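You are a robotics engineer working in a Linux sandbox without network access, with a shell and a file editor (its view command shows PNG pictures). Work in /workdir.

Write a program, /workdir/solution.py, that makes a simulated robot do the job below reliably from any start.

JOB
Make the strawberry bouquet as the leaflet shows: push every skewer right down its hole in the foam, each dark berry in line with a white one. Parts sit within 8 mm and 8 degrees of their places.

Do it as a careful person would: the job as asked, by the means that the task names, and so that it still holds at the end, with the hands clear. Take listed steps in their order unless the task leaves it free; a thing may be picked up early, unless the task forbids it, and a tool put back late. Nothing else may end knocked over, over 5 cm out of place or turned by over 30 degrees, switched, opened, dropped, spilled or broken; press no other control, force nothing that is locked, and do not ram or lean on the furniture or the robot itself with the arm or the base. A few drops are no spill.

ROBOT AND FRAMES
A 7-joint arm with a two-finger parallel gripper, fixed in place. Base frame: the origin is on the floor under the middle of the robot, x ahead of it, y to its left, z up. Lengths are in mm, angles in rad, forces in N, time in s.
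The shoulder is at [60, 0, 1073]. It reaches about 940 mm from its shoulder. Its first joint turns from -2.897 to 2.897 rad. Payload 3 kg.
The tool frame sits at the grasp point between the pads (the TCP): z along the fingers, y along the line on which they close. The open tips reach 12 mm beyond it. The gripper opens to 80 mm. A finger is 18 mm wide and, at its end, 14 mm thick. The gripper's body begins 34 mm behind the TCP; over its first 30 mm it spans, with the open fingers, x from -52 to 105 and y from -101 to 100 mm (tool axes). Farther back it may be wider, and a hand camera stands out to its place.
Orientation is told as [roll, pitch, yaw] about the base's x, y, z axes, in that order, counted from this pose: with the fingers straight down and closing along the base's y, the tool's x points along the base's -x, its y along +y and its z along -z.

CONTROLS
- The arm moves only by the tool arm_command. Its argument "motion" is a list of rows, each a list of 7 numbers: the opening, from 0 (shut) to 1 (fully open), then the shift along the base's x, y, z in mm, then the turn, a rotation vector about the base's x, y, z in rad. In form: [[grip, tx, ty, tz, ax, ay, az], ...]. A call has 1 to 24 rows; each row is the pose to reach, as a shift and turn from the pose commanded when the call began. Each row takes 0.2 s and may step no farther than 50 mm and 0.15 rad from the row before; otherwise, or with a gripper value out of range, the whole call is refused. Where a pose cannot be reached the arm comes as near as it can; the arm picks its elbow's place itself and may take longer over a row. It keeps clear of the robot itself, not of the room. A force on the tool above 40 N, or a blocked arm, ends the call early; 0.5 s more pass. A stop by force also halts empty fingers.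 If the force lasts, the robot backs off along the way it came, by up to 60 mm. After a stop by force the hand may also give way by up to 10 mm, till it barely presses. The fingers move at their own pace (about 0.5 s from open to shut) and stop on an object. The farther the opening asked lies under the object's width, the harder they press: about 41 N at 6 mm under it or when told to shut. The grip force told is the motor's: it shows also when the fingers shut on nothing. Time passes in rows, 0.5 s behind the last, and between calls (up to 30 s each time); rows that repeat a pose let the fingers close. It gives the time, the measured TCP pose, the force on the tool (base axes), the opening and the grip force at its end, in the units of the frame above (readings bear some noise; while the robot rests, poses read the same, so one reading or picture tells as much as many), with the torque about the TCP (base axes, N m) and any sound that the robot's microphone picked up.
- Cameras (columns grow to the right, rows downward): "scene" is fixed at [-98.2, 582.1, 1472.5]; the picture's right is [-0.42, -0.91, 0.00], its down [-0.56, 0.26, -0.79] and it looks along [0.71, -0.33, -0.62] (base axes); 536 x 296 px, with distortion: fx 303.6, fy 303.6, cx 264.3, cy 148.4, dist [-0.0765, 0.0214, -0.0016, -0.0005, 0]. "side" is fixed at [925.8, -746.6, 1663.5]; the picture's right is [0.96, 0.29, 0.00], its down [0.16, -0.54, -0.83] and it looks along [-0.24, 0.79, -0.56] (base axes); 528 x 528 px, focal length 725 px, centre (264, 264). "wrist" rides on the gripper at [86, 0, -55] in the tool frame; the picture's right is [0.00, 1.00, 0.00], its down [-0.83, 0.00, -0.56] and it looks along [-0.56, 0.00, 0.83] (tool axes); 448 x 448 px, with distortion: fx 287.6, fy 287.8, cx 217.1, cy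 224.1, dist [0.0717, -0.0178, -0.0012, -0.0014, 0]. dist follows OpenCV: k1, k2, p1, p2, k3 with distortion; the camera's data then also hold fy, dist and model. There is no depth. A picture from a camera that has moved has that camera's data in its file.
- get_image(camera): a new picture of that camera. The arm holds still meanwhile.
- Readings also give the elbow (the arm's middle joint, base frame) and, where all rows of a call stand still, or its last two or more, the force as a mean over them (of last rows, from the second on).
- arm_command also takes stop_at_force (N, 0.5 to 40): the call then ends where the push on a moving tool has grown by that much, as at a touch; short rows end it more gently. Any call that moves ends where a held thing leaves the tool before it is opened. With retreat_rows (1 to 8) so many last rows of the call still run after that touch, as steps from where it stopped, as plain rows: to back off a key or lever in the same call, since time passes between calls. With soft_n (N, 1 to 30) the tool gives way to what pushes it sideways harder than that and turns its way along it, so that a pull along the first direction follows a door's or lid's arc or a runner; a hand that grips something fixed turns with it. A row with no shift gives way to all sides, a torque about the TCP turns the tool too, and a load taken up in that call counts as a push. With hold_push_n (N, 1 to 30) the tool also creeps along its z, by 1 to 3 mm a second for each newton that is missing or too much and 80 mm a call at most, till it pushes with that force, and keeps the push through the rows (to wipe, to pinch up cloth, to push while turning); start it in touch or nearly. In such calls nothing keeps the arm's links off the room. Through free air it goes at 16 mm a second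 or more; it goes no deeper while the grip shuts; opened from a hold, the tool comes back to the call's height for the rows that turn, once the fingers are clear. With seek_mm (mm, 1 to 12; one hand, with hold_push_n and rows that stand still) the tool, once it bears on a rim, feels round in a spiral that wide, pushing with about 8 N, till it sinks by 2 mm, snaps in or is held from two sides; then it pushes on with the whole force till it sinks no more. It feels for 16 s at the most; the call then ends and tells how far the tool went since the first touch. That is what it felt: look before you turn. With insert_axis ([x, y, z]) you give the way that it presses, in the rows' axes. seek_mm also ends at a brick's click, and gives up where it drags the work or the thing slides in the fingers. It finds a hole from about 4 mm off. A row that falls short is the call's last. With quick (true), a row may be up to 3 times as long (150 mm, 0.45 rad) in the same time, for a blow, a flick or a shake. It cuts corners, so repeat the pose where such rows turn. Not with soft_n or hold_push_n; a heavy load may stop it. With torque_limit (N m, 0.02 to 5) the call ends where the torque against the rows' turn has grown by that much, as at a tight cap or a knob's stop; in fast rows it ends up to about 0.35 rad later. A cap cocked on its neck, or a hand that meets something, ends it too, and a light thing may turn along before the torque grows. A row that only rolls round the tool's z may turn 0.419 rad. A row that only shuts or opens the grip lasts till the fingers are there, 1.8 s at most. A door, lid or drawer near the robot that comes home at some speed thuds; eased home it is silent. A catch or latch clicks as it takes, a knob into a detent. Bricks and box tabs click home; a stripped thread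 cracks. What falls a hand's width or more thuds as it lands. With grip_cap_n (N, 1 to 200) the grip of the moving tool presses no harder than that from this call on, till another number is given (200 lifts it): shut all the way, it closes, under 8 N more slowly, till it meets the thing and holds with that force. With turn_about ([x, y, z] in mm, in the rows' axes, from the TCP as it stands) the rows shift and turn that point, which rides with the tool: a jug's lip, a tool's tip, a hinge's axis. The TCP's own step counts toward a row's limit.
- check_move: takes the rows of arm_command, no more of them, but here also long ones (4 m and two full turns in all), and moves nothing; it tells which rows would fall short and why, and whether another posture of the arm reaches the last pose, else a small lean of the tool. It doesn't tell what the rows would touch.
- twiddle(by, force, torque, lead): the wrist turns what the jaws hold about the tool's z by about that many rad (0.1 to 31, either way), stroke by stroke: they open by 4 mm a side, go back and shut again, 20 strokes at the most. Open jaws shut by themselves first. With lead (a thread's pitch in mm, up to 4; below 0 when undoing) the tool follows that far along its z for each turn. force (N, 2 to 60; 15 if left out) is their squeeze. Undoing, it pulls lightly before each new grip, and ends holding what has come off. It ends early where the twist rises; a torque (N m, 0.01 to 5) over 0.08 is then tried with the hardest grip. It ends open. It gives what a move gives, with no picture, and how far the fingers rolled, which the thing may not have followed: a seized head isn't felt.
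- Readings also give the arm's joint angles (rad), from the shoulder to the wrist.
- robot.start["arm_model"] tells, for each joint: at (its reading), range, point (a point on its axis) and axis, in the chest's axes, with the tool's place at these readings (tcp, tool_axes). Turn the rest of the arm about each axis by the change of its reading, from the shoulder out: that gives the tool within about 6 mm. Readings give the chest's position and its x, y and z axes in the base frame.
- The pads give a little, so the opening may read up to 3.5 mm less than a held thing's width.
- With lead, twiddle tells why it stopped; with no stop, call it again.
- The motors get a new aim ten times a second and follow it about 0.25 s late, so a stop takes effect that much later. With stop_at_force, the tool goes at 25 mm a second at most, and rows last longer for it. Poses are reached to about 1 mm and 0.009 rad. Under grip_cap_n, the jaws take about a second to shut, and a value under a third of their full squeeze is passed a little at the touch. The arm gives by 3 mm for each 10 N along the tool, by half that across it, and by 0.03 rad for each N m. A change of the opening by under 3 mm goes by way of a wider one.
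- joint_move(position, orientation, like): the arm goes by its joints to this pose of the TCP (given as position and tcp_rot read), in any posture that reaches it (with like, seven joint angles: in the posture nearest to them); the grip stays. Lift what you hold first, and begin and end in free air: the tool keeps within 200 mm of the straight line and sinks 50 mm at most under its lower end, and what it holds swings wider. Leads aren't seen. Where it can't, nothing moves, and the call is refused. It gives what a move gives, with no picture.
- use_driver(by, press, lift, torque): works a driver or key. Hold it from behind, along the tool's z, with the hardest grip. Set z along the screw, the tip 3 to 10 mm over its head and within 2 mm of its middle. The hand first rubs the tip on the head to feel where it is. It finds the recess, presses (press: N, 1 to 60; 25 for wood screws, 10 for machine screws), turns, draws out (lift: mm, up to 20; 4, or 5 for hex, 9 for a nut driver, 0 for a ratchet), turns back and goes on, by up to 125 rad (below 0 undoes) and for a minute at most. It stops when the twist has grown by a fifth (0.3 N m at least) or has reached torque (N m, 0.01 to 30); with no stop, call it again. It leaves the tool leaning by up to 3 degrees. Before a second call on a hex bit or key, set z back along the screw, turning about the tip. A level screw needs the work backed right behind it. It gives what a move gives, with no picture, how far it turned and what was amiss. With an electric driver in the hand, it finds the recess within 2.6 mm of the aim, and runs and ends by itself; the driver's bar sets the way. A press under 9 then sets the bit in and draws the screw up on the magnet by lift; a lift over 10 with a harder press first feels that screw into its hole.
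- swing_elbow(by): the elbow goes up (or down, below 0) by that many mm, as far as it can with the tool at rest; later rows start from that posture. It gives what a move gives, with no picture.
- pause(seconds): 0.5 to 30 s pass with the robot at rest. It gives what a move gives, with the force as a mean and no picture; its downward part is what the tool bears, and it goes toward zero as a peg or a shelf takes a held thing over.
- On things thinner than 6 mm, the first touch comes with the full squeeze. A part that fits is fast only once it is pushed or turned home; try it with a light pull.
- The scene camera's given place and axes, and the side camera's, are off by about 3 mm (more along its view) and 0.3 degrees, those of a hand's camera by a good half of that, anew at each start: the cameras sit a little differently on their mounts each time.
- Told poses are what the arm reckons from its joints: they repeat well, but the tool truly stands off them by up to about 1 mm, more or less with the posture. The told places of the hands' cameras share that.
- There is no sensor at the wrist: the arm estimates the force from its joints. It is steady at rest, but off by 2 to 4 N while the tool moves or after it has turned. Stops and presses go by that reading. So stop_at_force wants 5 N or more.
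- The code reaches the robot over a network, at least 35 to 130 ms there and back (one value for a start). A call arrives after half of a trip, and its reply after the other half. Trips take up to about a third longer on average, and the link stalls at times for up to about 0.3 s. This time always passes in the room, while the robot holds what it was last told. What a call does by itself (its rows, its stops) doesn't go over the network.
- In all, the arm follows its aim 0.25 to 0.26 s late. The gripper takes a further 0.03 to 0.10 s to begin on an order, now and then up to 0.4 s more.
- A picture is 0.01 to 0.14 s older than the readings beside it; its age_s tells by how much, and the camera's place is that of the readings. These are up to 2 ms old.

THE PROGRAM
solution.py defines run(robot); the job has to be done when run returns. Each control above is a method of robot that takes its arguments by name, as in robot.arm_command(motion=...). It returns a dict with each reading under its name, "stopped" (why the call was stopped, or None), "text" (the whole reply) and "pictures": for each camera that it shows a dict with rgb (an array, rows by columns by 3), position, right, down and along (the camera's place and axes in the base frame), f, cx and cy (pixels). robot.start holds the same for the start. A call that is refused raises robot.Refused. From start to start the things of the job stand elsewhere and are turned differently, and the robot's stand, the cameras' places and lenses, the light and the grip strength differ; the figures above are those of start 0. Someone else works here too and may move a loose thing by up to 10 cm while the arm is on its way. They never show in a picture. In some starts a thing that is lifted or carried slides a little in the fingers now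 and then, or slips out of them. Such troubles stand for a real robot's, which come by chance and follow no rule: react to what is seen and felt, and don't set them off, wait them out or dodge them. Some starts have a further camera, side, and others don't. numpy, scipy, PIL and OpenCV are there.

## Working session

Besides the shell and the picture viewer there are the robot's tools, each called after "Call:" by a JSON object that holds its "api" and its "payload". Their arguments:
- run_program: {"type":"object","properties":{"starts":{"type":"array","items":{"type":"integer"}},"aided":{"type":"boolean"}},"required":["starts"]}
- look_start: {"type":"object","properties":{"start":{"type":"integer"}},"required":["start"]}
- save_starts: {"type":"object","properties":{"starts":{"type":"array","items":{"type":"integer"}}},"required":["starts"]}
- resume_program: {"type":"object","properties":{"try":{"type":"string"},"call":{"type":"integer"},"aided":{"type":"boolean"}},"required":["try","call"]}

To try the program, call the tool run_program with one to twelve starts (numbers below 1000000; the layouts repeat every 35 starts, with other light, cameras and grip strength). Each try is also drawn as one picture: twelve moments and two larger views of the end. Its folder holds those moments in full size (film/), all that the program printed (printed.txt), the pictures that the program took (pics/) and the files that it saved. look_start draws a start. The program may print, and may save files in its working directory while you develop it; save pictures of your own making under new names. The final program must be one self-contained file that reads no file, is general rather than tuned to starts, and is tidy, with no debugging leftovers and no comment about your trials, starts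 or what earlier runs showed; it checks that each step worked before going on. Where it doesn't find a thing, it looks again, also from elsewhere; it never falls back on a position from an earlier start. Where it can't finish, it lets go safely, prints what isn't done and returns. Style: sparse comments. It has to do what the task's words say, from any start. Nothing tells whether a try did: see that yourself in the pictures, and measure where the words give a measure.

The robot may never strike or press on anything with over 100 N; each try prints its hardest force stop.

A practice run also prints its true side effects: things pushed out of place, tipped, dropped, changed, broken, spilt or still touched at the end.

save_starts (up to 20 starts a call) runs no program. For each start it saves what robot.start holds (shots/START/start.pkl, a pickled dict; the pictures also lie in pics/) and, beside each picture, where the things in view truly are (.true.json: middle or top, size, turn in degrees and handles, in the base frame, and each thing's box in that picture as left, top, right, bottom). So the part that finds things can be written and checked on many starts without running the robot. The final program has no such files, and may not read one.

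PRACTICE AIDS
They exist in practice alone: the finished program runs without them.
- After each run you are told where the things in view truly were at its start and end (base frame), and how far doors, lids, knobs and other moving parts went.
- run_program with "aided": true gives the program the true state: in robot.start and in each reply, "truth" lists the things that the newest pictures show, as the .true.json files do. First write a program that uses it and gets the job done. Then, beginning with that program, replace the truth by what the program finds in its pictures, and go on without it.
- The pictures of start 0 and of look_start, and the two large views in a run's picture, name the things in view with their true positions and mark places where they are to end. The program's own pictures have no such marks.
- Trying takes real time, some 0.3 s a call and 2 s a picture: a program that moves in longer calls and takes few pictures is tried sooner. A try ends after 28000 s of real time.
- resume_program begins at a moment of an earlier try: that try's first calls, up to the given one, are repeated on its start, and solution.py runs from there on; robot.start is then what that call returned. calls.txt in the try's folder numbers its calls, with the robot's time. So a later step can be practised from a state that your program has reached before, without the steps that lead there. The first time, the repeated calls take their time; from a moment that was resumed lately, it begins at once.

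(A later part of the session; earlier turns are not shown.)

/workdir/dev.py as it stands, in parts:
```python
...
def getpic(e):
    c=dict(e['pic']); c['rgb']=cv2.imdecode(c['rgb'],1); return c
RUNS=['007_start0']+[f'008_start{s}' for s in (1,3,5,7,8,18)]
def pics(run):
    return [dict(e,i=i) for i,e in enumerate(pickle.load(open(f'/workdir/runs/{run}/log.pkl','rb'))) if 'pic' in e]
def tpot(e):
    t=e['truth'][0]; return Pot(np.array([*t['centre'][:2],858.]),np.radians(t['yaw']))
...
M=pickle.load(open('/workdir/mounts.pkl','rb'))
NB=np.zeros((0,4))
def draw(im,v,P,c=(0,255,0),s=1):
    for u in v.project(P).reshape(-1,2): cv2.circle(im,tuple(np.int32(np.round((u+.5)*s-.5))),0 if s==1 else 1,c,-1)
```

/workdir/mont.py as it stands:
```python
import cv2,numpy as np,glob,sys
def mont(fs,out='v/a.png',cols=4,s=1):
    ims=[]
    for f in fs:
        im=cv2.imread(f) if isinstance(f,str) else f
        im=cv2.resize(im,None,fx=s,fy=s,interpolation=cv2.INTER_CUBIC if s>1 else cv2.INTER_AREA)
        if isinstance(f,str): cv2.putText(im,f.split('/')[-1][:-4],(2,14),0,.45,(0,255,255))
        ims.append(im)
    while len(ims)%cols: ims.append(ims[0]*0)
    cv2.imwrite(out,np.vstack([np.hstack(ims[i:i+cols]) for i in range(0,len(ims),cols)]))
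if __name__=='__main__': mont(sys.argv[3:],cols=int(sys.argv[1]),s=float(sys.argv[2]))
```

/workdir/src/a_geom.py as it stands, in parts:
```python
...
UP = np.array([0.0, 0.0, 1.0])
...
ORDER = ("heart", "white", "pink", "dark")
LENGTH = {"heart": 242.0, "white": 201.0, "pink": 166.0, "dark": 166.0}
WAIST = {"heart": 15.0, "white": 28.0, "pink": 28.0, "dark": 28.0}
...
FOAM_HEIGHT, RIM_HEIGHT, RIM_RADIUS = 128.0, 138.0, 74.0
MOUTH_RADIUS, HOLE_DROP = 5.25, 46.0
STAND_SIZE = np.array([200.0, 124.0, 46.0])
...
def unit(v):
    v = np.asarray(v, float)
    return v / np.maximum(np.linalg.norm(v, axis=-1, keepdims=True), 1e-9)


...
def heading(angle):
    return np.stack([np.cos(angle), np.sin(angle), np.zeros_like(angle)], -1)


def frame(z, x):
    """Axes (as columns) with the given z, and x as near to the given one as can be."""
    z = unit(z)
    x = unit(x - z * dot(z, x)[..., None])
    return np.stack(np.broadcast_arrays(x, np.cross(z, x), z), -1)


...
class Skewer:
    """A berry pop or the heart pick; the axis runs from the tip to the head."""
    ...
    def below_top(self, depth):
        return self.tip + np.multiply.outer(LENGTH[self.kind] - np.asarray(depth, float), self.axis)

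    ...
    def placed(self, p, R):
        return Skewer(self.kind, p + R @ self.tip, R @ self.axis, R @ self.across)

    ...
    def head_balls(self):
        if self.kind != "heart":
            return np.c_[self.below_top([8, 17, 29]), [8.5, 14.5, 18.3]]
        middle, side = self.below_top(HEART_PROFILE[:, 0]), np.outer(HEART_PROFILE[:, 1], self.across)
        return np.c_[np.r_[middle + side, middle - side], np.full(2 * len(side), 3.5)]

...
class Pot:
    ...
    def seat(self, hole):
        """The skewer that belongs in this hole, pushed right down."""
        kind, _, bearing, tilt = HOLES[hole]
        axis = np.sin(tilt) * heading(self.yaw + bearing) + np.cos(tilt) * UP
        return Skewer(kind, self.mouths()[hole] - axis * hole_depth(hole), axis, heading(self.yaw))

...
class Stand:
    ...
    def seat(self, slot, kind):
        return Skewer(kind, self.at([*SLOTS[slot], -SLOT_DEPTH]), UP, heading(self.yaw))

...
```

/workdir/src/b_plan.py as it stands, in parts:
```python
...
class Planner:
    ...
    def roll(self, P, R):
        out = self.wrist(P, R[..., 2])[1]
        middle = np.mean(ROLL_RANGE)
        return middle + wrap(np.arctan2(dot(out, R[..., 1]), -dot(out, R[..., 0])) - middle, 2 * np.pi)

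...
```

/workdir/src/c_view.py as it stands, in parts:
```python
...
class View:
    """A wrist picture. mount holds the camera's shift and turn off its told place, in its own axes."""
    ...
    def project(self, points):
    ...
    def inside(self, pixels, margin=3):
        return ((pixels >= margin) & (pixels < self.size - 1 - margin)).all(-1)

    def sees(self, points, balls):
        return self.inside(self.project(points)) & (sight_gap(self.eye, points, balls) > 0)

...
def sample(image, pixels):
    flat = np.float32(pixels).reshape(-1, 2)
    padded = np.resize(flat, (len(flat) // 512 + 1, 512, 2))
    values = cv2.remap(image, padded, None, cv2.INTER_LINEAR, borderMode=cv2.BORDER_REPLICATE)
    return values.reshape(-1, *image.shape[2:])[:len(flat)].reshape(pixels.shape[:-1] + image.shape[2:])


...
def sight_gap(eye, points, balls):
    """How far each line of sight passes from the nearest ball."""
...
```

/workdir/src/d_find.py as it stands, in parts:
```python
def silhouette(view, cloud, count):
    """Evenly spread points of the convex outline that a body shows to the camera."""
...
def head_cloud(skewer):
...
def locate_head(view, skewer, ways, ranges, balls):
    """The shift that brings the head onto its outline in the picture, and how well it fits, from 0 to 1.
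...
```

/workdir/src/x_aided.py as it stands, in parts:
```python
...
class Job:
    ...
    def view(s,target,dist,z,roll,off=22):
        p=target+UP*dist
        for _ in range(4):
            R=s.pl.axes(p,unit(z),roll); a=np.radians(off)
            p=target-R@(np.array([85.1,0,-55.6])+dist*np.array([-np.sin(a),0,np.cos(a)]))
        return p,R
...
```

View /workdir/v/a.png

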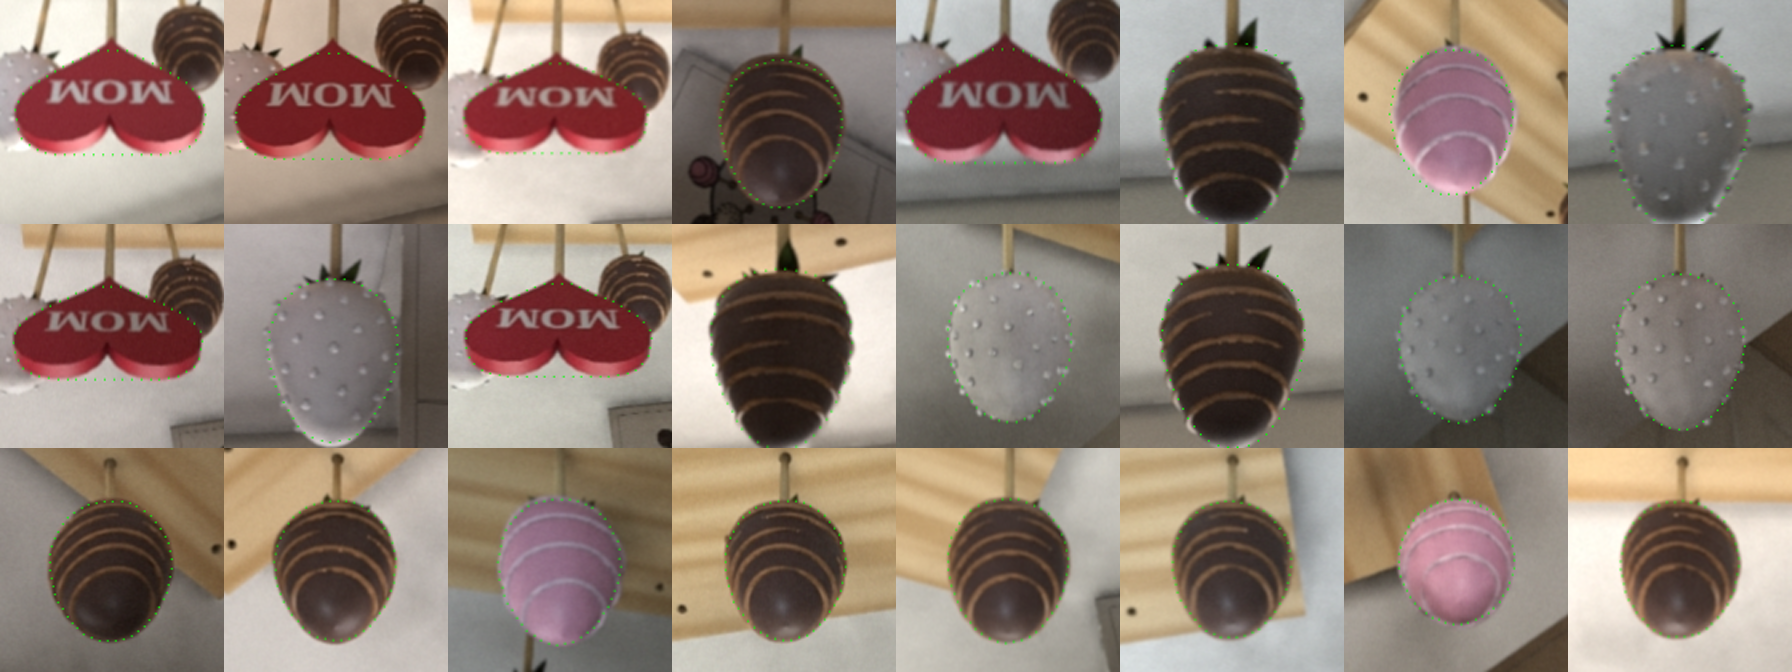

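```bash
cd /workdir && cat >> src/d_find.py <<'E'
def trace_stick(view, skewer, balls, sweep=0.5):
    """The skewer turned about its head onto the stick in the picture, and whether its tip showed."""
    tan = np.log((view.rgb[..., 1] + 40) / (view.rgb[..., 2] + 40))
    axes = frame(skewer.waist - view.eye, -skewer.axis)
    pixel = 1 / view.f[0]

    def off_head(points):
        return np.arccos(unit(points - view.eye) @ axes[:, 2])

    def ray(bearing, arc, aside=0.0):
        bearing, arc, aside = (v[..., None] for v in np.broadcast_arrays(bearing, arc, aside))
        out = heading(bearing[..., 0])
        return (np.sin(arc) * out + np.cos(arc) * UP + aside * np.cross(UP, out)) @ axes.T

    def read(*place):
        return sample(tan, view.project(view.eye + 100 * ray(*place)))

    arcs = np.arange(off_head(skewer.below_top(44)) + 0.09, 1.2, pixel)
    stick = skewer.below_top(np.arange(45, LENGTH[skewer.kind]))
    half = np.interp(arcs, off_head(stick), STICK_RADIUS / np.linalg.norm(stick - view.eye, axis=1))
    bearings = np.arange(-sweep, sweep, 0.004)[:, None]
    core = np.minimum(read(bearings, arcs, 0.4 * half), read(bearings, arcs, -0.4 * half))
    flanks = [read(bearings, arcs, side * (half + 2.2 * pixel)) for side in (-1, 1)]
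    ridge = sum(np.clip(core - flank, 0, 0.15) for flank in flanks) / 0.3
    solid = (core > 0.14) & view.inside(view.project(view.eye + 100 * ray(bearings, arcs)), 0)

    # The stick is the unbroken tan run that begins close to the head.
    begun = np.cumsum(solid, 1) >= 14
    gap = begun & ~(solid | np.roll(solid, -1, 1) | np.roll(solid, -2, 1))
    ends = np.where(gap.any(1), gap.argmax(1), len(arcs) - 1)
    run = solid & (np.arange(len(arcs)) < ends[:, None]) & begun[:, 55:56]
    score = (ridge * run).sum(1) * (1 - 0.5 * np.abs(bearings[:, 0]))
    best = score.argmax()
    if score[best] < 10:
        return None, False
    near = slice(max(best - 4, 0), best + 5)
    weight = (ridge[near] * run[best]).sum(1)
    bearing, end = np.average(bearings[near, 0], weights=np.maximum(weight - 0.7 * weight.max(), 0)), ends[best]

    fine = arcs[end] + np.arange(-10, 8, 0.25) * pixel
    values = read(bearing, fine)
    drop = values[:-12] - values[12:]
    last = ray(bearing, fine[6 + 12 + drop[12:].argmax()] - 0.4 * half[end])
    reach, to_head = LENGTH[skewer.kind] - WAIST[skewer.kind], skewer.waist - view.eye
    plain = drop.max() > 0.07 and ridge[best, max(end - 12, 0):end - 2].mean() > 0.45

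    def tip_on(ray):
        along = ray @ to_head
        return view.eye + ray * (along + np.sqrt(max(reach ** 2 - to_head @ to_head + along ** 2, 0)))

    shown = plain and view.inside(view.project(tip_on(last)), 4) and sight_gap(view.eye, tip_on(last), balls) > 2.5
    tip = tip_on(last if shown else ray(bearing, off_head(skewer.tip)))
    axis = unit(skewer.waist - tip)
    return Skewer(skewer.kind, tip, axis, frame(axis, skewer.across)[:, 0]), shown


E
sed -i 's/^MOUTH_RADIUS, HOLE_DROP = 5.25, 46.0/STICK_RADIUS, MOUTH_RADIUS, HOLE_DROP = 1.75, 5.25, 46.0/' src/a_geom.py
cat > t5.py <<'E'
from dev import *
ims=[]
tags=sys.argv[1].split(',')
for run in RUNS:
  out=[]
  for e in pics(run):
    if e['tag'] in tags and e['width']>10:
        v=View(getpic(e),M[run][0]); sk=Skewer(**e['held']).placed(e['p'],e['R']); t=time.time(); R=e['R']
        B=np.vstack([NB]+[tpot(e).seat(h).head_balls() for h in e['filled']])
        W=frame(sk.axis,R[:,1]).T
        d,q=locate_head(v,sk,W,[(-1.4,1.4),(-7,7),(-18,6)],NB)
        k,shown=trace_stick(v,replace(sk,tip=sk.tip+d),B); t=time.time()-t
        im=getpic(e)['rgb'][:,:,::-1].copy(); draw(im,v,silhouette(v,head_cloud(sk)+d,50))
        if k is None: print(run,e['i'],'none'); err=99
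        else:
            c=k.below_top(LENGTH[k.kind]/2); T=min(e['truth'],key=lambda t:np.linalg.norm(t['centre']-c)); er=W@(c-T['centre']); err=np.linalg.norm(er)
            draw(im,v,k.below_top([60,90,LENGTH[k.kind]]),(0,0,255))
            if shown: out.append([*er,q,t])
            if err>2.5 or not shown or q<.5: print(run,e['i'],e['tag'],k.kind,W@d,round(q,2),er,shown); 
            if not shown: err=3
        cv2.putText(im,run[9:]+' '+str(e['i']),(130,14),0,.5,(0,255,255))
        ims.append((err,im[:,120:320]))
  out=np.array(out); print(run,len(out),out.mean(0),out.std(0),out[:,3].min())
ims.sort(key=lambda a:-a[0])
mont([a[1] for a in ims[:12]],cols=6,s=1.5)
E
python3 t5.py look,pre
```

```text
007_start0 20 look heart [ 0.72 -1.86 -2.43] 0.46 [ 1.04 -1.61 -1.99] False
007_start0 22 pre heart [ 0.54 -1.71 -1.72] 0.41 [-0.08 -1.52 -2.31] False
007_start0 36 look white [-0.02 -2.07  0.29] 0.67 [ 0.91 -1.93  0.42] False
007_start0 38 pre white [ 0.47 -3.67 -0.65] 0.53 [ 0.06 -3.58 -1.13] False
007_start0 54 pre white [ 1.22 -1.51 -0.85] 0.5 [ 0.26 -1.66 -0.55] False
007_start0 68 look white [ 0.37 -1.79 -0.87] 0.56 [ 0.34 -1.07 -1.47] False
007_start0 71 pre white [ 0.76 -3.24 -5.49] 0.5 [ 0.74 -2.58 -5.5 ] False
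007_start0 85 look white [ 0.22 -1.79 -0.58] 0.69 [ 0.67 -1.78 -0.88] False
007_start0 87 pre white [-0.06 -0.82 -0.27] 0.53 [ 0.39 -0.52 -0.79] False
007_start0 101 look pink [ 0.22  0.71 -3.69] 0.72 [ 0.11 -0.8  -4.18] True
007_start0 103 pre pink [ 1.   -0.94 -4.62] 0.69 [ 0.48 -2.39 -4.41] False
007_start0 120 pre pink [ 0.71 -3.98 -5.89] 0.76 [-0.03 -3.31 -6.66] False
007_start0 134 look pink [ 0.74 -4.11 -5.58] 0.67 [ 0.27 -3.73 -6.08] True
007_start0 137 pre pink [ 0.67 -2.58 -2.75] 0.7 [ 0.35 -2.58 -2.76] False
007_start0 151 look pink [ 0.7  -0.14 -1.69] 0.7 [ 1.07 -0.86 -1.59] False
007_start0 153 pre pink [ 0.77 -2.16 -3.76] 0.7 [ 0.22 -2.88 -3.47] False
007_start0 170 pre dark [  0.35  -0.41 -14.99] 0.73 [ -0.9  -19.07   4.65] True
007_start0 187 look dark [ 0.29 -4.6  -6.82] 0.58 [ 0.2  -4.48 -7.02] False
007_start0 191 pre dark [-0.7  -2.54 -1.44] 0.66 [-0.1  -0.77 -1.38] False
007_start0 205 look dark [ 0.72 -7.48  1.18] 0.76 [ 0.41 -4.4   0.67] True
007_start0 209 pre dark [ 0.81 -3.89 -0.17] 0.52 [-0.03 -4.46  0.  ] False
007_start0 225 pre dark [0.01 1.44 0.54] 0.83 [ 0.51 -9.14  0.96] True
007_start0 9 [ 0.1  -4.64 -0.82  0.74  0.08] [0.41 5.71 2.94 0.06 0.  ] 0.6617051131195493
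008_start1 20 look heart [-0.   -3.01 -2.35] 0.51 [ 0.12 -2.31 -2.45] False
008_start1 22 pre heart [-0.34 -2.96 -2.44] 0.51 [ 0.1  -2.68 -2.14] False
008_start1 38 pre white [-0.22 -1.88 -1.14] 0.61 [-0.42 -2.16 -1.46] False
008_start1 54 pre white [-0.2  -1.29 -1.07] 0.72 [ 0.47 -0.93 -0.56] False
008_start1 86 look white [-0.05 -1.99 -0.74] 0.69 [ 0.37 -2.2  -1.24] False
008_start1 89 pre white [-0.55 -0.62  0.49] 0.73 [-0.82 -0.34  0.9 ] False
008_start1 103 look pink [ -0.05  -0.88 -15.82] 0.72 [ 0.19 -0.98 -4.89] True
008_start1 105 pre pink [  0.02  -1.47 -15.  ] 0.68 [ 0.4  -1.81 -3.82] False
008_start1 107 pre pink [  0.52  -1.15 -14.88] 0.63 [-0.2  -0.78 -3.72] False
008_start1 126 pre pink [ 0.37 -3.76 -3.98] 0.6 [-0.41 -3.36 -3.85] False
008_start1 141 look pink [ 0.34 -1.47 -0.77] 0.89 [ 6.35 -7.83  0.03] True
008_start1 143 pre pink [-0.07 -1.57  0.08] 0.9 [-0.31 -1.88 -0.51] False
008_start1 159 pre pink [ 0.05 -3.18 -2.14] 0.72 [ 0.11 -3.03 -2.76] False
008_start1 176 pre dark [-0.02 -3.09 -0.24] 0.66 [ 0.57 -0.25 -0.46] False
008_start1 178 pre dark [-0.2  -2.81 -0.41] 0.65 [ 0.19 -0.23 -0.15] False
008_start1 198 pre dark [ 0.39 -3.46 -1.17] 0.63 [  0.39 -12.79  -0.18] True
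008_start1 213 look dark [-0.1  -5.17 -0.69] 0.64 [-0.37 -3.15  0.2 ] True
008_start1 216 pre dark [ 0.59 -4.14 -0.18] 0.56 [ 0.35 -2.71 -0.95] False
008_start1 218 pre dark [ 0.36 -4.15 -0.46] 0.56 [ 0.1  -1.99 -0.55] False
008_start1 235 pre dark [-0.17 -3.45 -0.94] 0.67 [ -0.71 -14.58  -0.03] True
008_start1 12 [ 0.64 -4.12 -0.69  0.7   0.08] [1.78 4.69 1.38 0.09 0.  ] 0.5777777777777777
008_start3 19 look heart [-0.13 -1.64  1.33] 0.58 [ 0.31 -0.8   0.73] False
008_start3 21 pre heart [ 0.26 -3.39 -0.98] 0.53 [ 0.45 -2.07 -0.68] False
008_start3 37 pre white [-0.24 -3.55  0.08] 0.55 [ 0.79 -3.94 -0.43] False
008_start3 39 pre white [-0.45 -3.94  0.18] 0.68 [ 0.46 -4.85 -0.31] False
008_start3 55 pre white [-0.4  -4.1  -0.58] 0.5 [ 0.13 -3.73 -0.87] False
008_start3 69 look white [-1.02 -2.83  1.49] 0.73 [ 0.36 -2.75  0.6 ] False
008_start3 72 pre white [-0.77 -2.23  1.53] 0.85 [ 0.02 -2.82  1.41] False
008_start3 86 look white [-0.99 -0.63  1.77] 0.72 [-0.23 -0.73  0.75] False
008_start3 88 pre white [-0.86 -0.54  1.43] 0.82 [ 0.47 -0.04  1.46] False
008_start3 90 pre white [-1.03 -0.1   2.01] 0.8 [ 0.32 -0.89  1.78] False
008_start3 106 pre pink [  0.6   -1.38 -11.56] 0.73 [ 0.1  -2.72 -0.36] False
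008_start3 108 pre pink [  0.18  -1.25 -11.08] 0.7 [ 0.3  -2.11 -0.43] False
008_start3 128 pre pink [-0.41 -2.08  0.65] 0.75 [-0.24 -4.06  0.81] False
008_start3 142 look pink [ 0.24 -3.57 -3.35] 0.75 [ 0.38 -3.22 -3.84] True
008_start3 145 pre pink [ 0.23 -0.68  0.31] 0.88 [-0.5  -0.16  0.8 ] False
008_start3 161 pre pink [ 0.26 -2.77 -2.1 ] 0.72 [ 0.34 -2.98 -2.17] False
008_start3 163 pre pink [ 0.19 -2.76 -2.44] 0.77 [ 0.22 -2.97 -2.03] False
008_start3 180 pre dark [-0.31 -2.76  0.63] 0.68 [ 0.42 -3.01  0.18] False
008_start3 200 pre dark [-0.08 -0.33 -4.01] 0.73 [ -1.2  -15.26   3.62] True
008_start3 202 pre dark [ 0.09 -0.37 -4.14] 0.76 [ -0.33 -19.16   4.7 ] True
008_start3 216 look dark [-0.28 -6.53  4.19] 0.72 [-0.33 -3.27  4.05] True
008_start3 220 pre dark [ 0.1  -3.82  0.22] 0.62 [ 0.26 -1.38  0.32] False
008_start3 222 pre dark [ 0.19 -4.8   0.55] 0.72 [-0.32 -2.4   0.48] False
008_start3 239 pre dark [-0.45 -4.43  0.42] 0.75 [ -1.04 -13.01   1.29] True
008_start3 241 pre dark [-0.57 -4.08  0.55] 0.75 [ -1.9  -16.77   2.75] True
008_start3 14 [-0.31 -5.65  1.33  0.73  0.08] [0.63 6.74 2.13 0.06 0.  ] 0.6438356164383562
008_start5 20 look heart [ 0.31 -1.27 -0.39] 0.47 [-0.21 -0.81 -0.41] False
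008_start5 22 pre heart [ 0.37 -1.49  0.09] 0.5 [ 0.04 -0.97 -0.11] False
008_start5 38 pre white [ 0.78 -4.79  0.94] 0.51 [-0.13 -4.46  0.73] False
008_start5 52 look white [ 0.78 -4.37  0.26] 0.54 [-0.26 -4.8  -0.87] False
008_start5 54 pre white [ 0.77 -0.77  0.01] 0.53 [-0.24 -1.72  0.22] False
008_start5 68 look white [-0.14 -0.47  0.82] 0.66 [ 0.22 -0.09  0.24] False
008_start5 70 pre white [-0.18  0.    0.48] 0.71 [0.22 0.78 1.12] False
008_start5 84 look white [ 0.54 -1.86  0.55] 0.68 [ 0.1  -1.28  0.65] False
008_start5 86 pre white [ 0.58 -0.63  0.43] 0.78 [-0.02 -0.27  0.49] False
008_start5 100 look pink [ 0.24 -0.51  0.26] 0.8 [ 0.2  -0.03  0.1 ] False
008_start5 102 pre pink [ 0.65 -2.46 -4.89] 0.67 [ 0.44 -2.23 -4.97] False
008_start5 120 pre pink [ 0.13 -2.73 -0.91] 0.67 [ 0.09 -2.61 -0.93] False
008_start5 122 pre pink [ 0.12 -2.36 -1.11] 0.6 [-0.01 -1.28 -0.59] False
008_start5 139 pre pink [ 0.68 -1.71 -3.75] 0.84 [-0.26 -1.05 -3.32] False
008_start5 141 pre pink [ 0.6  -1.07 -3.76] 0.83 [ 0.27 -1.35 -3.01] False
008_start5 155 look pink [ 0.13 -2.07 -4.31] 0.67 [-19.18  -5.36  -0.38] False
008_start5 157 pre pink [ 0.76 -0.4   0.5 ] 0.75 [ 0.05 -1.39  0.52] False
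008_start5 174 pre dark [-0.25 -1.55 -0.78] 0.63 [ 0.18 -1.19 -1.49] False
008_start5 191 look dark [-0.25 -3.23 -0.51] 0.77 [-0.33 -3.58 -1.21] False
008_start5 194 pre dark [-0.3  -0.28 -1.92] 0.63 [  1.54 -12.77  -1.49] True
008_start5 196 pre dark [-0.68 -0.37 -1.74] 0.67 [ 0.31 -8.48 -2.02] True
008_start5 211 look dark [ 0.37 -4.94  0.3 ] 0.72 [ 0.56 -3.15  0.77] True
008_start5 214 pre dark [ 0.6  -4.75 -0.46] 0.5 [-0.07 -5.26 -0.69] False
008_start5 228 look dark [0.64 0.66 0.29] 0.63 [ 0.7  -0.23  0.07] False
008_start5 231 pre dark [0.52 0.93 0.68] 0.75 [-0.36 -8.62  0.93] True
008_start5 233 pre dark [0.89 0.45 0.61] 0.72 [  0.16 -11.13   1.16] True
008_start5 9 [ 0.28 -5.43 -0.32  0.71  0.08] [0.54 4.54 1.43 0.07 0.  ] 0.6111111111111112
008_start7 19 look heart [-0.18 -3.4  -2.78] 0.49 [ 0.52 -3.48 -3.07] False
008_start7 21 pre heart [-0.33 -0.33  0.16] 0.63 [0.11 0.14 0.36] False
008_start7 37 pre white [ 0.25 -3.25  1.13] 0.82 [-0.62 -2.34  0.36] False
008_start7 51 look white [ 0.04 -3.1  -0.85] 0.67 [-0.28 -2.95 -1.24] True
008_start7 53 pre white [-0.14 -3.31 -1.19] 0.76 [-0.79 -3.98 -1.88] False
008_start7 67 look white [-0.1  -1.63 -0.73] 0.67 [ 0.04 -1.45 -0.92] False
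008_start7 69 pre white [ 0.16 -1.9  -1.02] 0.59 [ 0.49 -2.32 -1.19] False
008_start7 85 pre white [-0.84 -0.15  0.6 ] 0.81 [-0.3  -0.34  0.08] False
008_start7 116 pre pink [-0.36 -0.76  0.63] 0.78 [-0.55 -2.87  0.27] False
008_start7 118 pre pink [-0.33 -0.19  0.36] 0.79 [-0.48 -2.93  0.58] False
008_start7 155 look pink [-0.53 -2.8  -1.93] 0.53 [-0.08 -1.79 -0.92] False
008_start7 157 pre pink [-0.04 -2.13 -1.93] 0.68 [ 0.23 -1.43  0.21] False
008_start7 159 pre pink [-0.12 -1.71 -1.06] 0.62 [ 0.56 -1.05 -0.82] False
008_start7 176 look pink [-0.07 -3.23 -4.3 ] 0.5 [ 0.05 -2.71 -4.1 ] True
008_start7 178 pre pink [-0.22 -1.91 -1.7 ] 0.63 [-0.4  -1.92 -2.33] False
008_start7 192 look pink [ 0.03 -1.79 -0.96] 0.79 [-0.48 -2.16 -1.75] True
008_start7 194 pre pink [ 0.08 -2.99 -1.95] 0.7 [-0.07 -3.04 -2.17] False
008_start7 208 look dark [ 0.41 -5.58  0.51] 0.53 [ 0.63 -5.21  0.49] False
008_start7 211 none
008_start7 228 look dark [ 0.52 -1.21 -1.75] 0.63 [ 0.82 -0.79 -2.14] False
008_start7 231 pre dark [ 0.96 -3.98 -1.85] 0.82 [  0.08 -14.88  -1.15] True
008_start7 245 look dark [ 0.84 -2.23 -1.33] 0.44 [-0.02 -2.25 -1.37] True
008_start7 249 pre dark [ 0.57 -2.33 -0.78] 0.61 [-0.35  0.5  -1.16] False
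008_start7 251 pre dark [ 0.73 -2.44 -0.85] 0.56 [ 0.6   0.35 -1.16] False
008_start7 268 pre dark [-0.14  0.17  0.14] 0.74 [-0.7   0.11  0.11] False
008_start7 9 [-0.36 -3.13 -1.06  0.69  0.08] [0.36 4.29 1.33 0.13 0.  ] 0.4430207908153534
008_start8 20 look heart [ 0.18 -3.39 -3.61] 0.49 [ 0.5  -2.7  -3.81] False
008_start8 22 pre heart [ 0.42 -2.18 -2.78] 0.51 [ 0.47 -1.63 -2.88] False
008_start8 38 pre white [ 1.01 -3.24 -1.55] 0.6 [ 0.41 -2.31 -1.93] False
008_start8 52 look white [ 0.21 -0.97 -0.45] 0.58 [ 0.33 -1.23 -0.48] False
008_start8 54 pre white [ 0.14 -1.46 -0.45] 0.75 [-0.07 -1.47 -0.76] False
008_start8 68 look white [ 0.62 -3.28 -5.82] 0.48 [ 0.7  -3.24 -5.51] True
008_start8 70 pre white [ 0.23 -1.4   0.55] 0.7 [ 0.43 -0.48  0.24] False
008_start8 84 look white [-0.96 -4.12 -4.07] 0.44 [ 0.38 -4.01 -4.96] False
008_start8 86 pre white [ 0.69 -0.23  0.5 ] 0.59 [0.81 0.1  0.37] False
008_start8 103 none
008_start8 120 look pink [ 0.47 -4.43 -4.59] 0.63 [ 0.49 -3.11 -4.99] True
008_start8 122 pre pink [ 0.47 -3.78 -2.48] 0.69 [ 0.11 -3.07 -3.02] False
008_start8 139 pre pink [ 0.87 -0.34 -0.64] 0.85 [ 0.78 -0.26 -0.48] False
008_start8 155 pre pink [ 0.64 -2.19 -1.68] 0.62 [ 0.55 -1.76 -1.9 ] False
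008_start8 169 look dark [ 0.19 -4.18 -0.39] 0.52 [ 0.77 -2.97 -0.56] True
008_start8 172 pre dark [-0.81 -3.5  -1.88] 0.58 [ 0.4  -2.61 -1.43] False
008_start8 189 look dark [ 0.51 -2.98 -0.97] 0.33 [ 0.18 -2.21 -1.32] True
008_start8 191 pre dark [ 0.26 -3.54 -2.29] 0.58 [ 0.11 -1.65 -2.24] True
008_start8 208 look dark [ 0.38 -7.    2.04] 0.56 [ 0.48 -3.52  1.65] True
008_start8 211 pre dark [ 0.14 -5.65  0.84] 0.64 [-0.05 -6.04  0.87] False
008_start8 225 look dark [ 0.43 -4.54 -0.94] 0.76 [ 0.39 -2.94 -1.05] True
008_start8 228 pre dark [0.   0.58 0.75] 0.75 [  0.75 -11.35   2.73] True
008_start8 12 [ 0.3  -2.79 -1.13  0.63  0.08] [0.32 2.84 2.3  0.13 0.  ] 0.33294026766504564
008_start18 20 look heart [ 0.18 -0.49 -0.22] 0.6 [-0.04 -0.47 -0.09] False
008_start18 22 pre heart [-0.04 -2.02 -1.06] 0.53 [-0.45 -2.07 -0.66] False
008_start18 36 look white [-0.19 -3.84  0.85] 0.83 [-0.53 -1.97  1.52] True
008_start18 38 pre white [ 0.67 -4.15 -0.03] 0.59 [-0.08 -3.41 -0.48] False
008_start18 54 pre white [-0.43 -2.37 -0.53] 0.69 [-0.09 -3.11 -0.43] False
008_start18 70 pre white [ 0.17 -0.81 -0.64] 0.73 [-1.22 -0.53 -0.41] False
008_start18 84 look white [-0.37 -3.14 -2.31] 0.48 [-0.59 -2.78 -2.51] False
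008_start18 86 pre white [-0.14 -1.46  0.76] 0.86 [-0.72 -1.12  0.29] False
008_start18 100 look pink [-0.92 -2.86 -0.56] 0.59 [-0.7  -2.37 -0.72] True
008_start18 102 pre pink [-0.59 -3.14  0.63] 0.61 [ -0.9  -31.6    8.63] True
008_start18 119 look pink [-0.1  -3.81 -5.53] 0.67 [-0.08 -2.7  -5.38] True
008_start18 121 pre pink [-0.23 -1.17 -0.56] 0.79 [-0.31 -0.04 -0.88] False
008_start18 137 pre pink [ 0.24 -0.93 -0.33] 0.77 [ 0.07 -1.35 -0.12] False
008_start18 151 look pink [-0.06 -1.69 -1.61] 0.71 [-0.25 -2.15 -1.82] True
008_start18 153 pre pink [ 0.11 -1.73 -1.89] 0.61 [-0.96 -2.01 -1.75] False
008_start18 167 look dark [0.47 0.85 2.31] 0.8 [0.71 0.47 2.28] False
008_start18 8 [-0.41 -5.73  0.15  0.7   0.08] [0.27 9.78 3.71 0.09 0.  ] 0.5888888888888889
```

View /workdir/v/a.png

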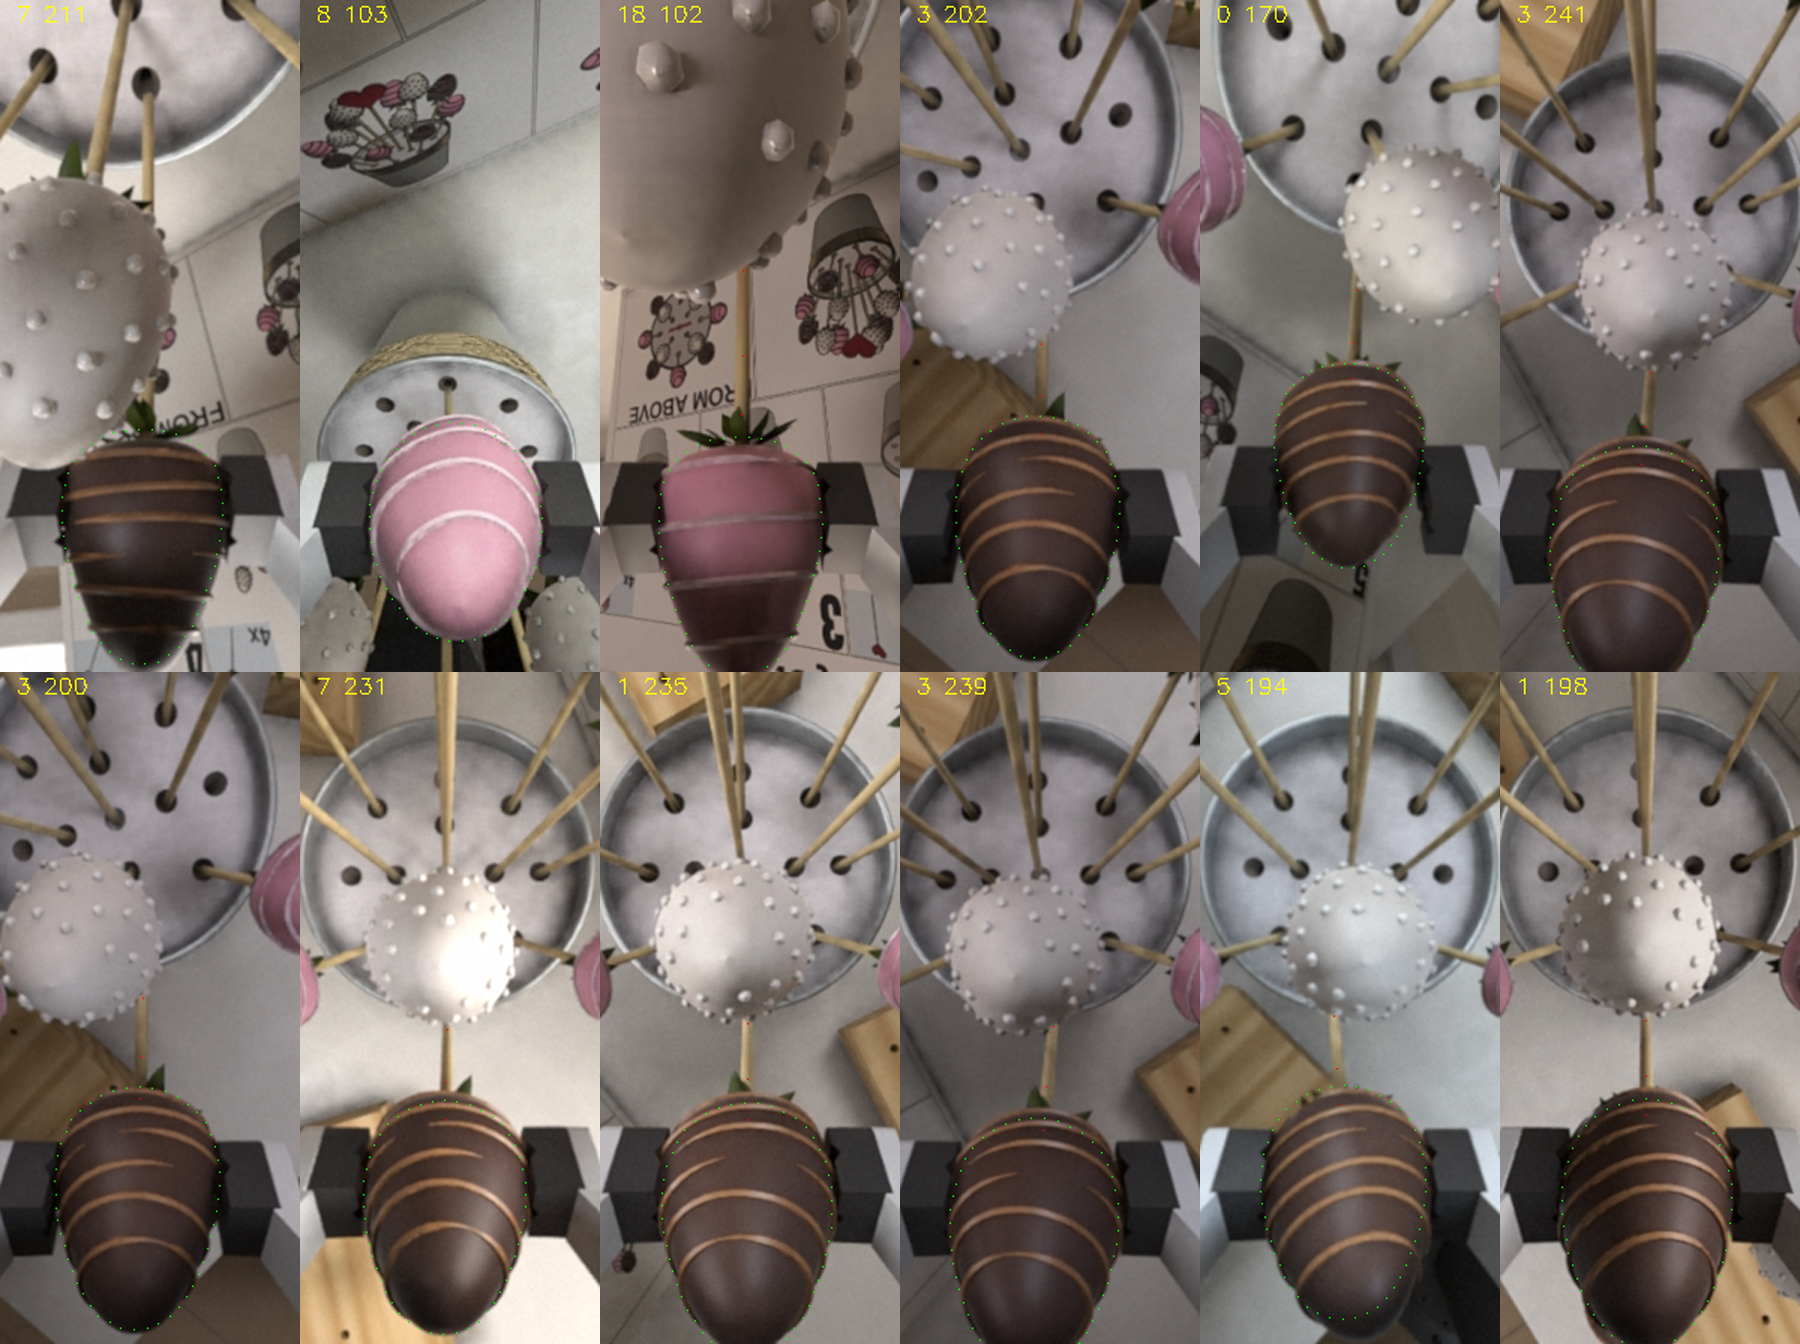

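```bash
cd /workdir && cat > sv.py <<'E'
from dev import *
rows=[[],[],[]]
def g(a,lo,hi): return cv2.applyColorMap(np.uint8(np.clip((a-lo)/(hi-lo),0,1)*255),cv2.COLORMAP_TURBO)
for r,idx in ((0,(20,22,38,54,87,103)),(3,(22,70,100,102,157)),(2,(21,72,145)),(6,(22,86,137)),(5,(103,139,211))):
  for e in [e for e in pics(RUNS[r]) if e['i'] in idx]:
    v=View(getpic(e),M[RUNS[r]][0])
    sk=Skewer(**e['held']).placed(e['p'],e['R']); u=v.project(sk.tip)
    tan=np.log((v.rgb[...,1]+40)/(v.rgb[...,2]+40)); t2=np.log((v.rgb[...,:2].mean(2)+40)/(v.rgb[...,2]+40))
    for im,rw in zip((getpic(e)['rgb'][:,:,::-1].copy(),g(tan,-.1,.4),g(t2,-.1,.4)),rows):
        c=cv2.resize(cv2.getRectSubPix(im,(21,70),(u[0],u[1]+18)),None,fx=4,fy=4,interpolation=cv2.INTER_NEAREST)
        rw.append(c)
for rw in rows: rw.append(g(np.repeat(np.floor(np.linspace(-1,3.99,280))[:,None]/10,84,1),-.1,.4))
mont(sum(rows,[]),cols=len(rows[0]),s=1)
E
python3 sv.py
```

```text
(no output)
```

View /workdir/v/a.png

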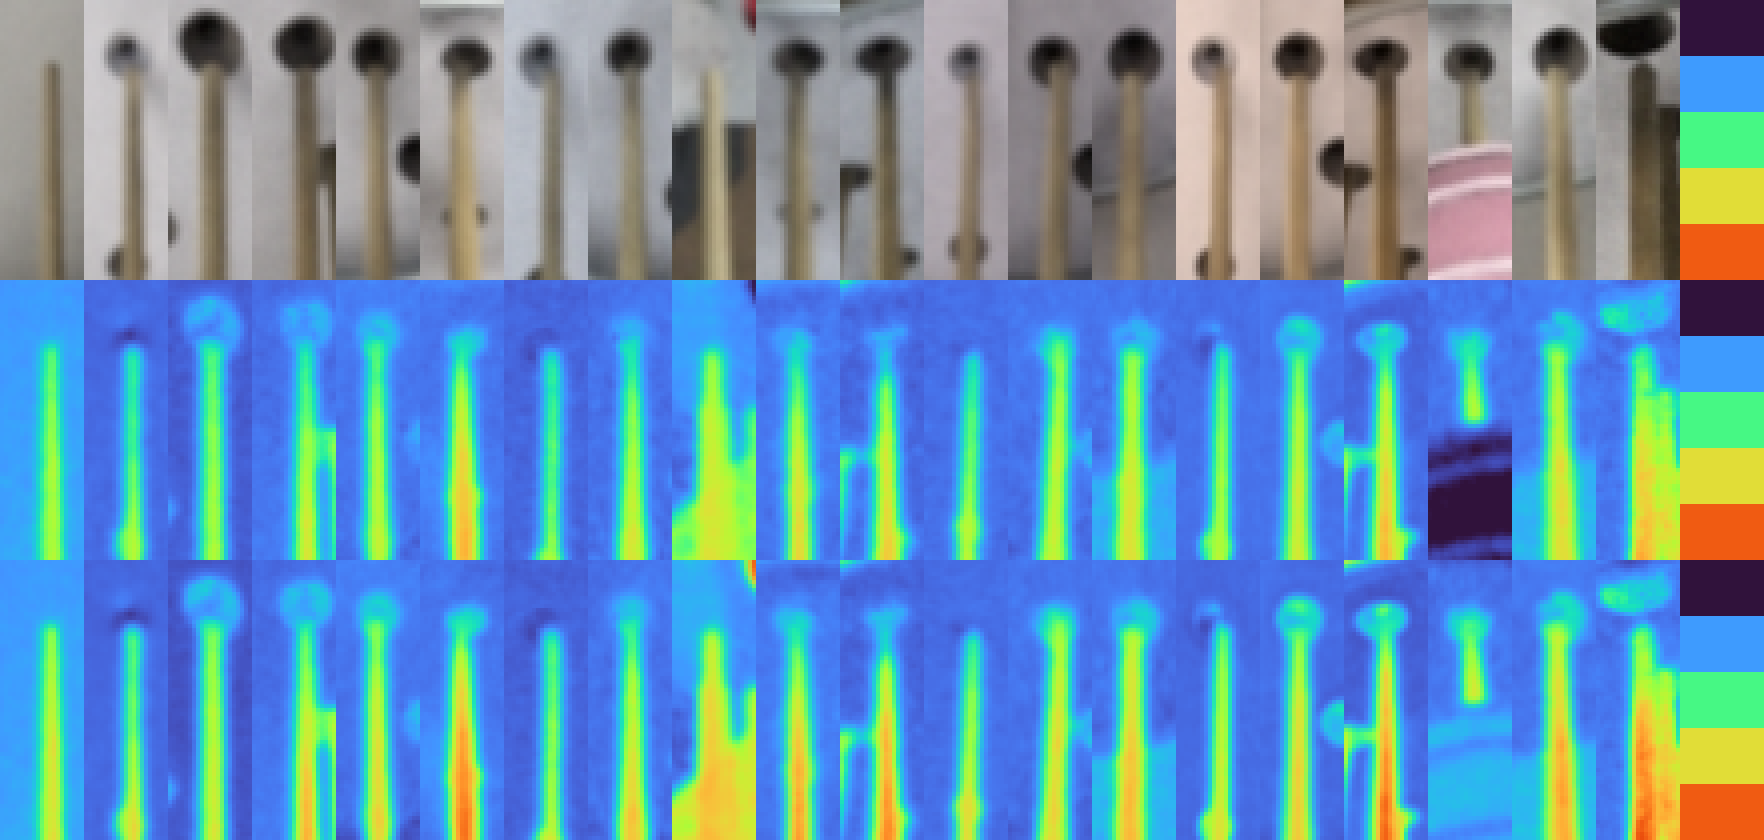

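```bash
cd /workdir && python3 - <<'E'
s=open('src/d_find.py').read()
a=s.index('def trace_stick')
s=s[:a]+'''def trace_stick(view, skewer, sweep=0.5):
    """The skewer turned about its head onto the stick in the picture, and whether a plain end showed."""
    tan = np.log((view.rgb[..., :2].mean(2) + 40) / (view.rgb[..., 2] + 40))
    to_head, pixel = skewer.waist - view.eye, 1 / view.f[0]
    axes = frame(to_head, -skewer.axis)

    def arc_to(points):
        return np.arctan2((points - view.eye) @ axes[:, 0], (points - view.eye) @ axes[:, 2])

    def ray(bearing, arc, aside=0.0):
        bearing, arc, aside = (v[..., None] for v in np.broadcast_arrays(bearing, arc, aside))
        out = heading(bearing[..., 0])
        return (np.sin(arc) * out + np.cos(arc) * UP + aside * np.cross(UP, out)) @ axes.T

    def read(*place):
        pixels = view.project(view.eye + 100 * ray(*place))
        return sample(tan, pixels) * view.inside(pixels, 0)

    # The stick is the unbroken tan ridge that runs out from behind the head and its leaves.
    leaves = skewer.below_top(52) + 12 * frame(skewer.axis, -to_head)[:, 0]
    arcs = np.arange(arc_to(np.r_[head_cloud(skewer), [leaves]]).max() + 3 * pixel, 1.3, pixel)
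    stick = skewer.below_top(np.arange(45, LENGTH[skewer.kind]))
    half = np.interp(arcs, arc_to(stick), STICK_RADIUS / np.linalg.norm(stick - view.eye, axis=1))
    bearings = np.arange(-sweep, sweep, 0.004)[:, None]
    core = (read(bearings, arcs, 0.5 * half) + read(bearings, arcs, -0.5 * half)) / 2
    ridge = sum(np.tanh(np.maximum(core - read(bearings, arcs, side * (half + 2.2 * pixel)), 0) / 0.25)
                for side in (-1, 1)) / 2
    gap = (core < 0.11) & (np.roll(core, -1, 1) < 0.11) & (np.arange(len(arcs)) >= 7)
    ends = gap.argmax(1)
    run = np.arange(len(arcs)) < ends[:, None]
    score = (ridge * run).sum(1) * (1 - 0.5 * np.abs(bearings[:, 0]))
    best = score.argmax()
    if score[best] < 4:
        return None, False
    near = slice(max(best - 5, 0), best + 6)
    weight = (ridge[near] * run[best]).sum(1)
    bearing = np.average(bearings[near, 0], weights=np.maximum(weight - 0.8 * weight.max(), 0))
    end = ends[best]

    def tip_at(arc):
        way, reach = ray(bearing, arc), LENGTH[skewer.kind] - WAIST[skewer.kind]
        beyond = np.sqrt(max(reach ** 2 - to_head @ to_head + (way @ to_head) ** 2, 0))
        return view.eye + way * (way @ to_head + beyond)

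    fine = arcs[end] + np.arange(-6, 7, 0.25) * pixel
    drop = read(bearing, fine - 1.5 * pixel) - read(bearing, fine + 1.5 * pixel)
    tip = tip_at(fine[drop.argmax()] - 0.5 * half[end])
    shown = (drop.max() > 0.1 and ridge[best, max(end - 10, 0):end - 2].mean() > 0.4
             and view.inside(view.project(tip), 5))
    if not shown:
        tip = tip_at(arc_to(skewer.tip))
    axis = unit(skewer.waist - tip)
    return Skewer(skewer.kind, tip, axis, frame(axis, skewer.across)[:, 0]), shown


def head_drift(before, after, skewer):
    """By how many pixels the pattern of the held head has moved between two views."""
    mask = np.zeros(after.grey.shape, np.uint8)
    cv2.fillConvexPoly(mask, np.int32(after.project(silhouette(after, head_cloud(skewer), 40))), 1)
    mask = cv2.erode(mask, np.ones((11, 11)), borderValue=0)
    pixels = np.argwhere(mask)[::3, ::-1]
    patterns = []
    for view in (before, after):
        detail = view.grey - cv2.medianBlur(np.uint8(view.grey * 44), 11) / np.float32(44)
        patterns.append(cv2.GaussianBlur(np.tanh(detail / 0.2), (0, 0), 1.0))
    shifts = np.stack(np.meshgrid(np.arange(-4, 4.1, 0.5), np.arange(-6, 6.1, 0.25)), -1).reshape(-1, 2)
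    old, new = sample(patterns[0], pixels), sample(patterns[1], pixels + shifts[:, None])
    match = unit(new - new.mean(1, keepdims=True)) @ unit(old - old.mean())
    best = (match - 0.003 * np.abs(shifts).sum(1)).argmax()
    return shifts[best], match[best]


def pad_balls(p, R, width):
    local = [(x, side * (width / 2 + 6), z) for side in (-1, 1) for x in (-4, 5) for z in (-14, -4, 6)]
    return np.c_[p + local @ R.T, np.full(12, 8.0)]


'''
open('src/d_find.py','w').write(s)
E
cat > t5.py <<'E'
from dev import *
import dev
ims=[];out=[]
tags=sys.argv[1].split(',')
for run in RUNS:
  for e in pics(run):
    if e['tag'] in tags and e['width']>10:
        v=View(getpic(e),M[run][0]); sk=Skewer(**e['held']).placed(e['p'],e['R']); R=e['R']
        c=sk.below_top(LENGTH[sk.kind]/2); T=min(e['truth'],key=lambda t:np.linalg.norm(t['centre']-c))
        if np.linalg.norm(c-T['centre'])>2.5: continue
        W=frame(sk.axis,R[:,1]).T
        d,q=locate_head(v,sk,W,[(-1.4,1.4),(-3,3),(-18,6)],pad_balls(e['p'],R,e['width']))
        im=getpic(e)['rgb'][:,:,::-1].copy(); P=silhouette(v,head_cloud(sk)+d,50); draw(im,v,P[v.sees(P,pad_balls(e['p'],R,e['width']))])
        out.append([ORDER.index(sk.kind),*(W@d),q])
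        cv2.putText(im,run[9:]+' '+str(e['i']),(130,260),0,.5,(0,255,255))
        ims.append((np.linalg.norm(d),im[248:,120:320]))
out=np.array(out)
for k in range(4):
    o=out[out[:,0]==k,1:]; print(ORDER[k],len(o),o.mean(0),o.std(0),abs(o).max(0),o[:,3].min())
ims.sort(key=lambda a:-a[0])
mont([a[1] for a in ims[:12]],cols=6,s=1.4)
E
python3 t5.py look,pre,lifted
```

```text
heart 21 [ 0.17 -1.4  -1.21  0.44] [0.2  0.34 1.1  0.05] [0.74 1.91 2.7  0.51] 0.3425326866981311
white 82 [-0.01 -0.74  0.5   0.64] [0.42 0.47 1.02 0.1 ] [1.03 1.83 3.27 0.87] 0.44285714285714284
pink 75 [ 0.21 -0.65 -0.69  0.71] [0.38 0.62 1.61 0.12] [1.05 1.88 6.73 0.95] 0.45714285714285713
dark 66 [ 0.18 -0.36 -0.1   0.66] [0.38 0.69 1.26 0.15] [1.05 1.72 4.18 0.92] 0.33406244585479516
```

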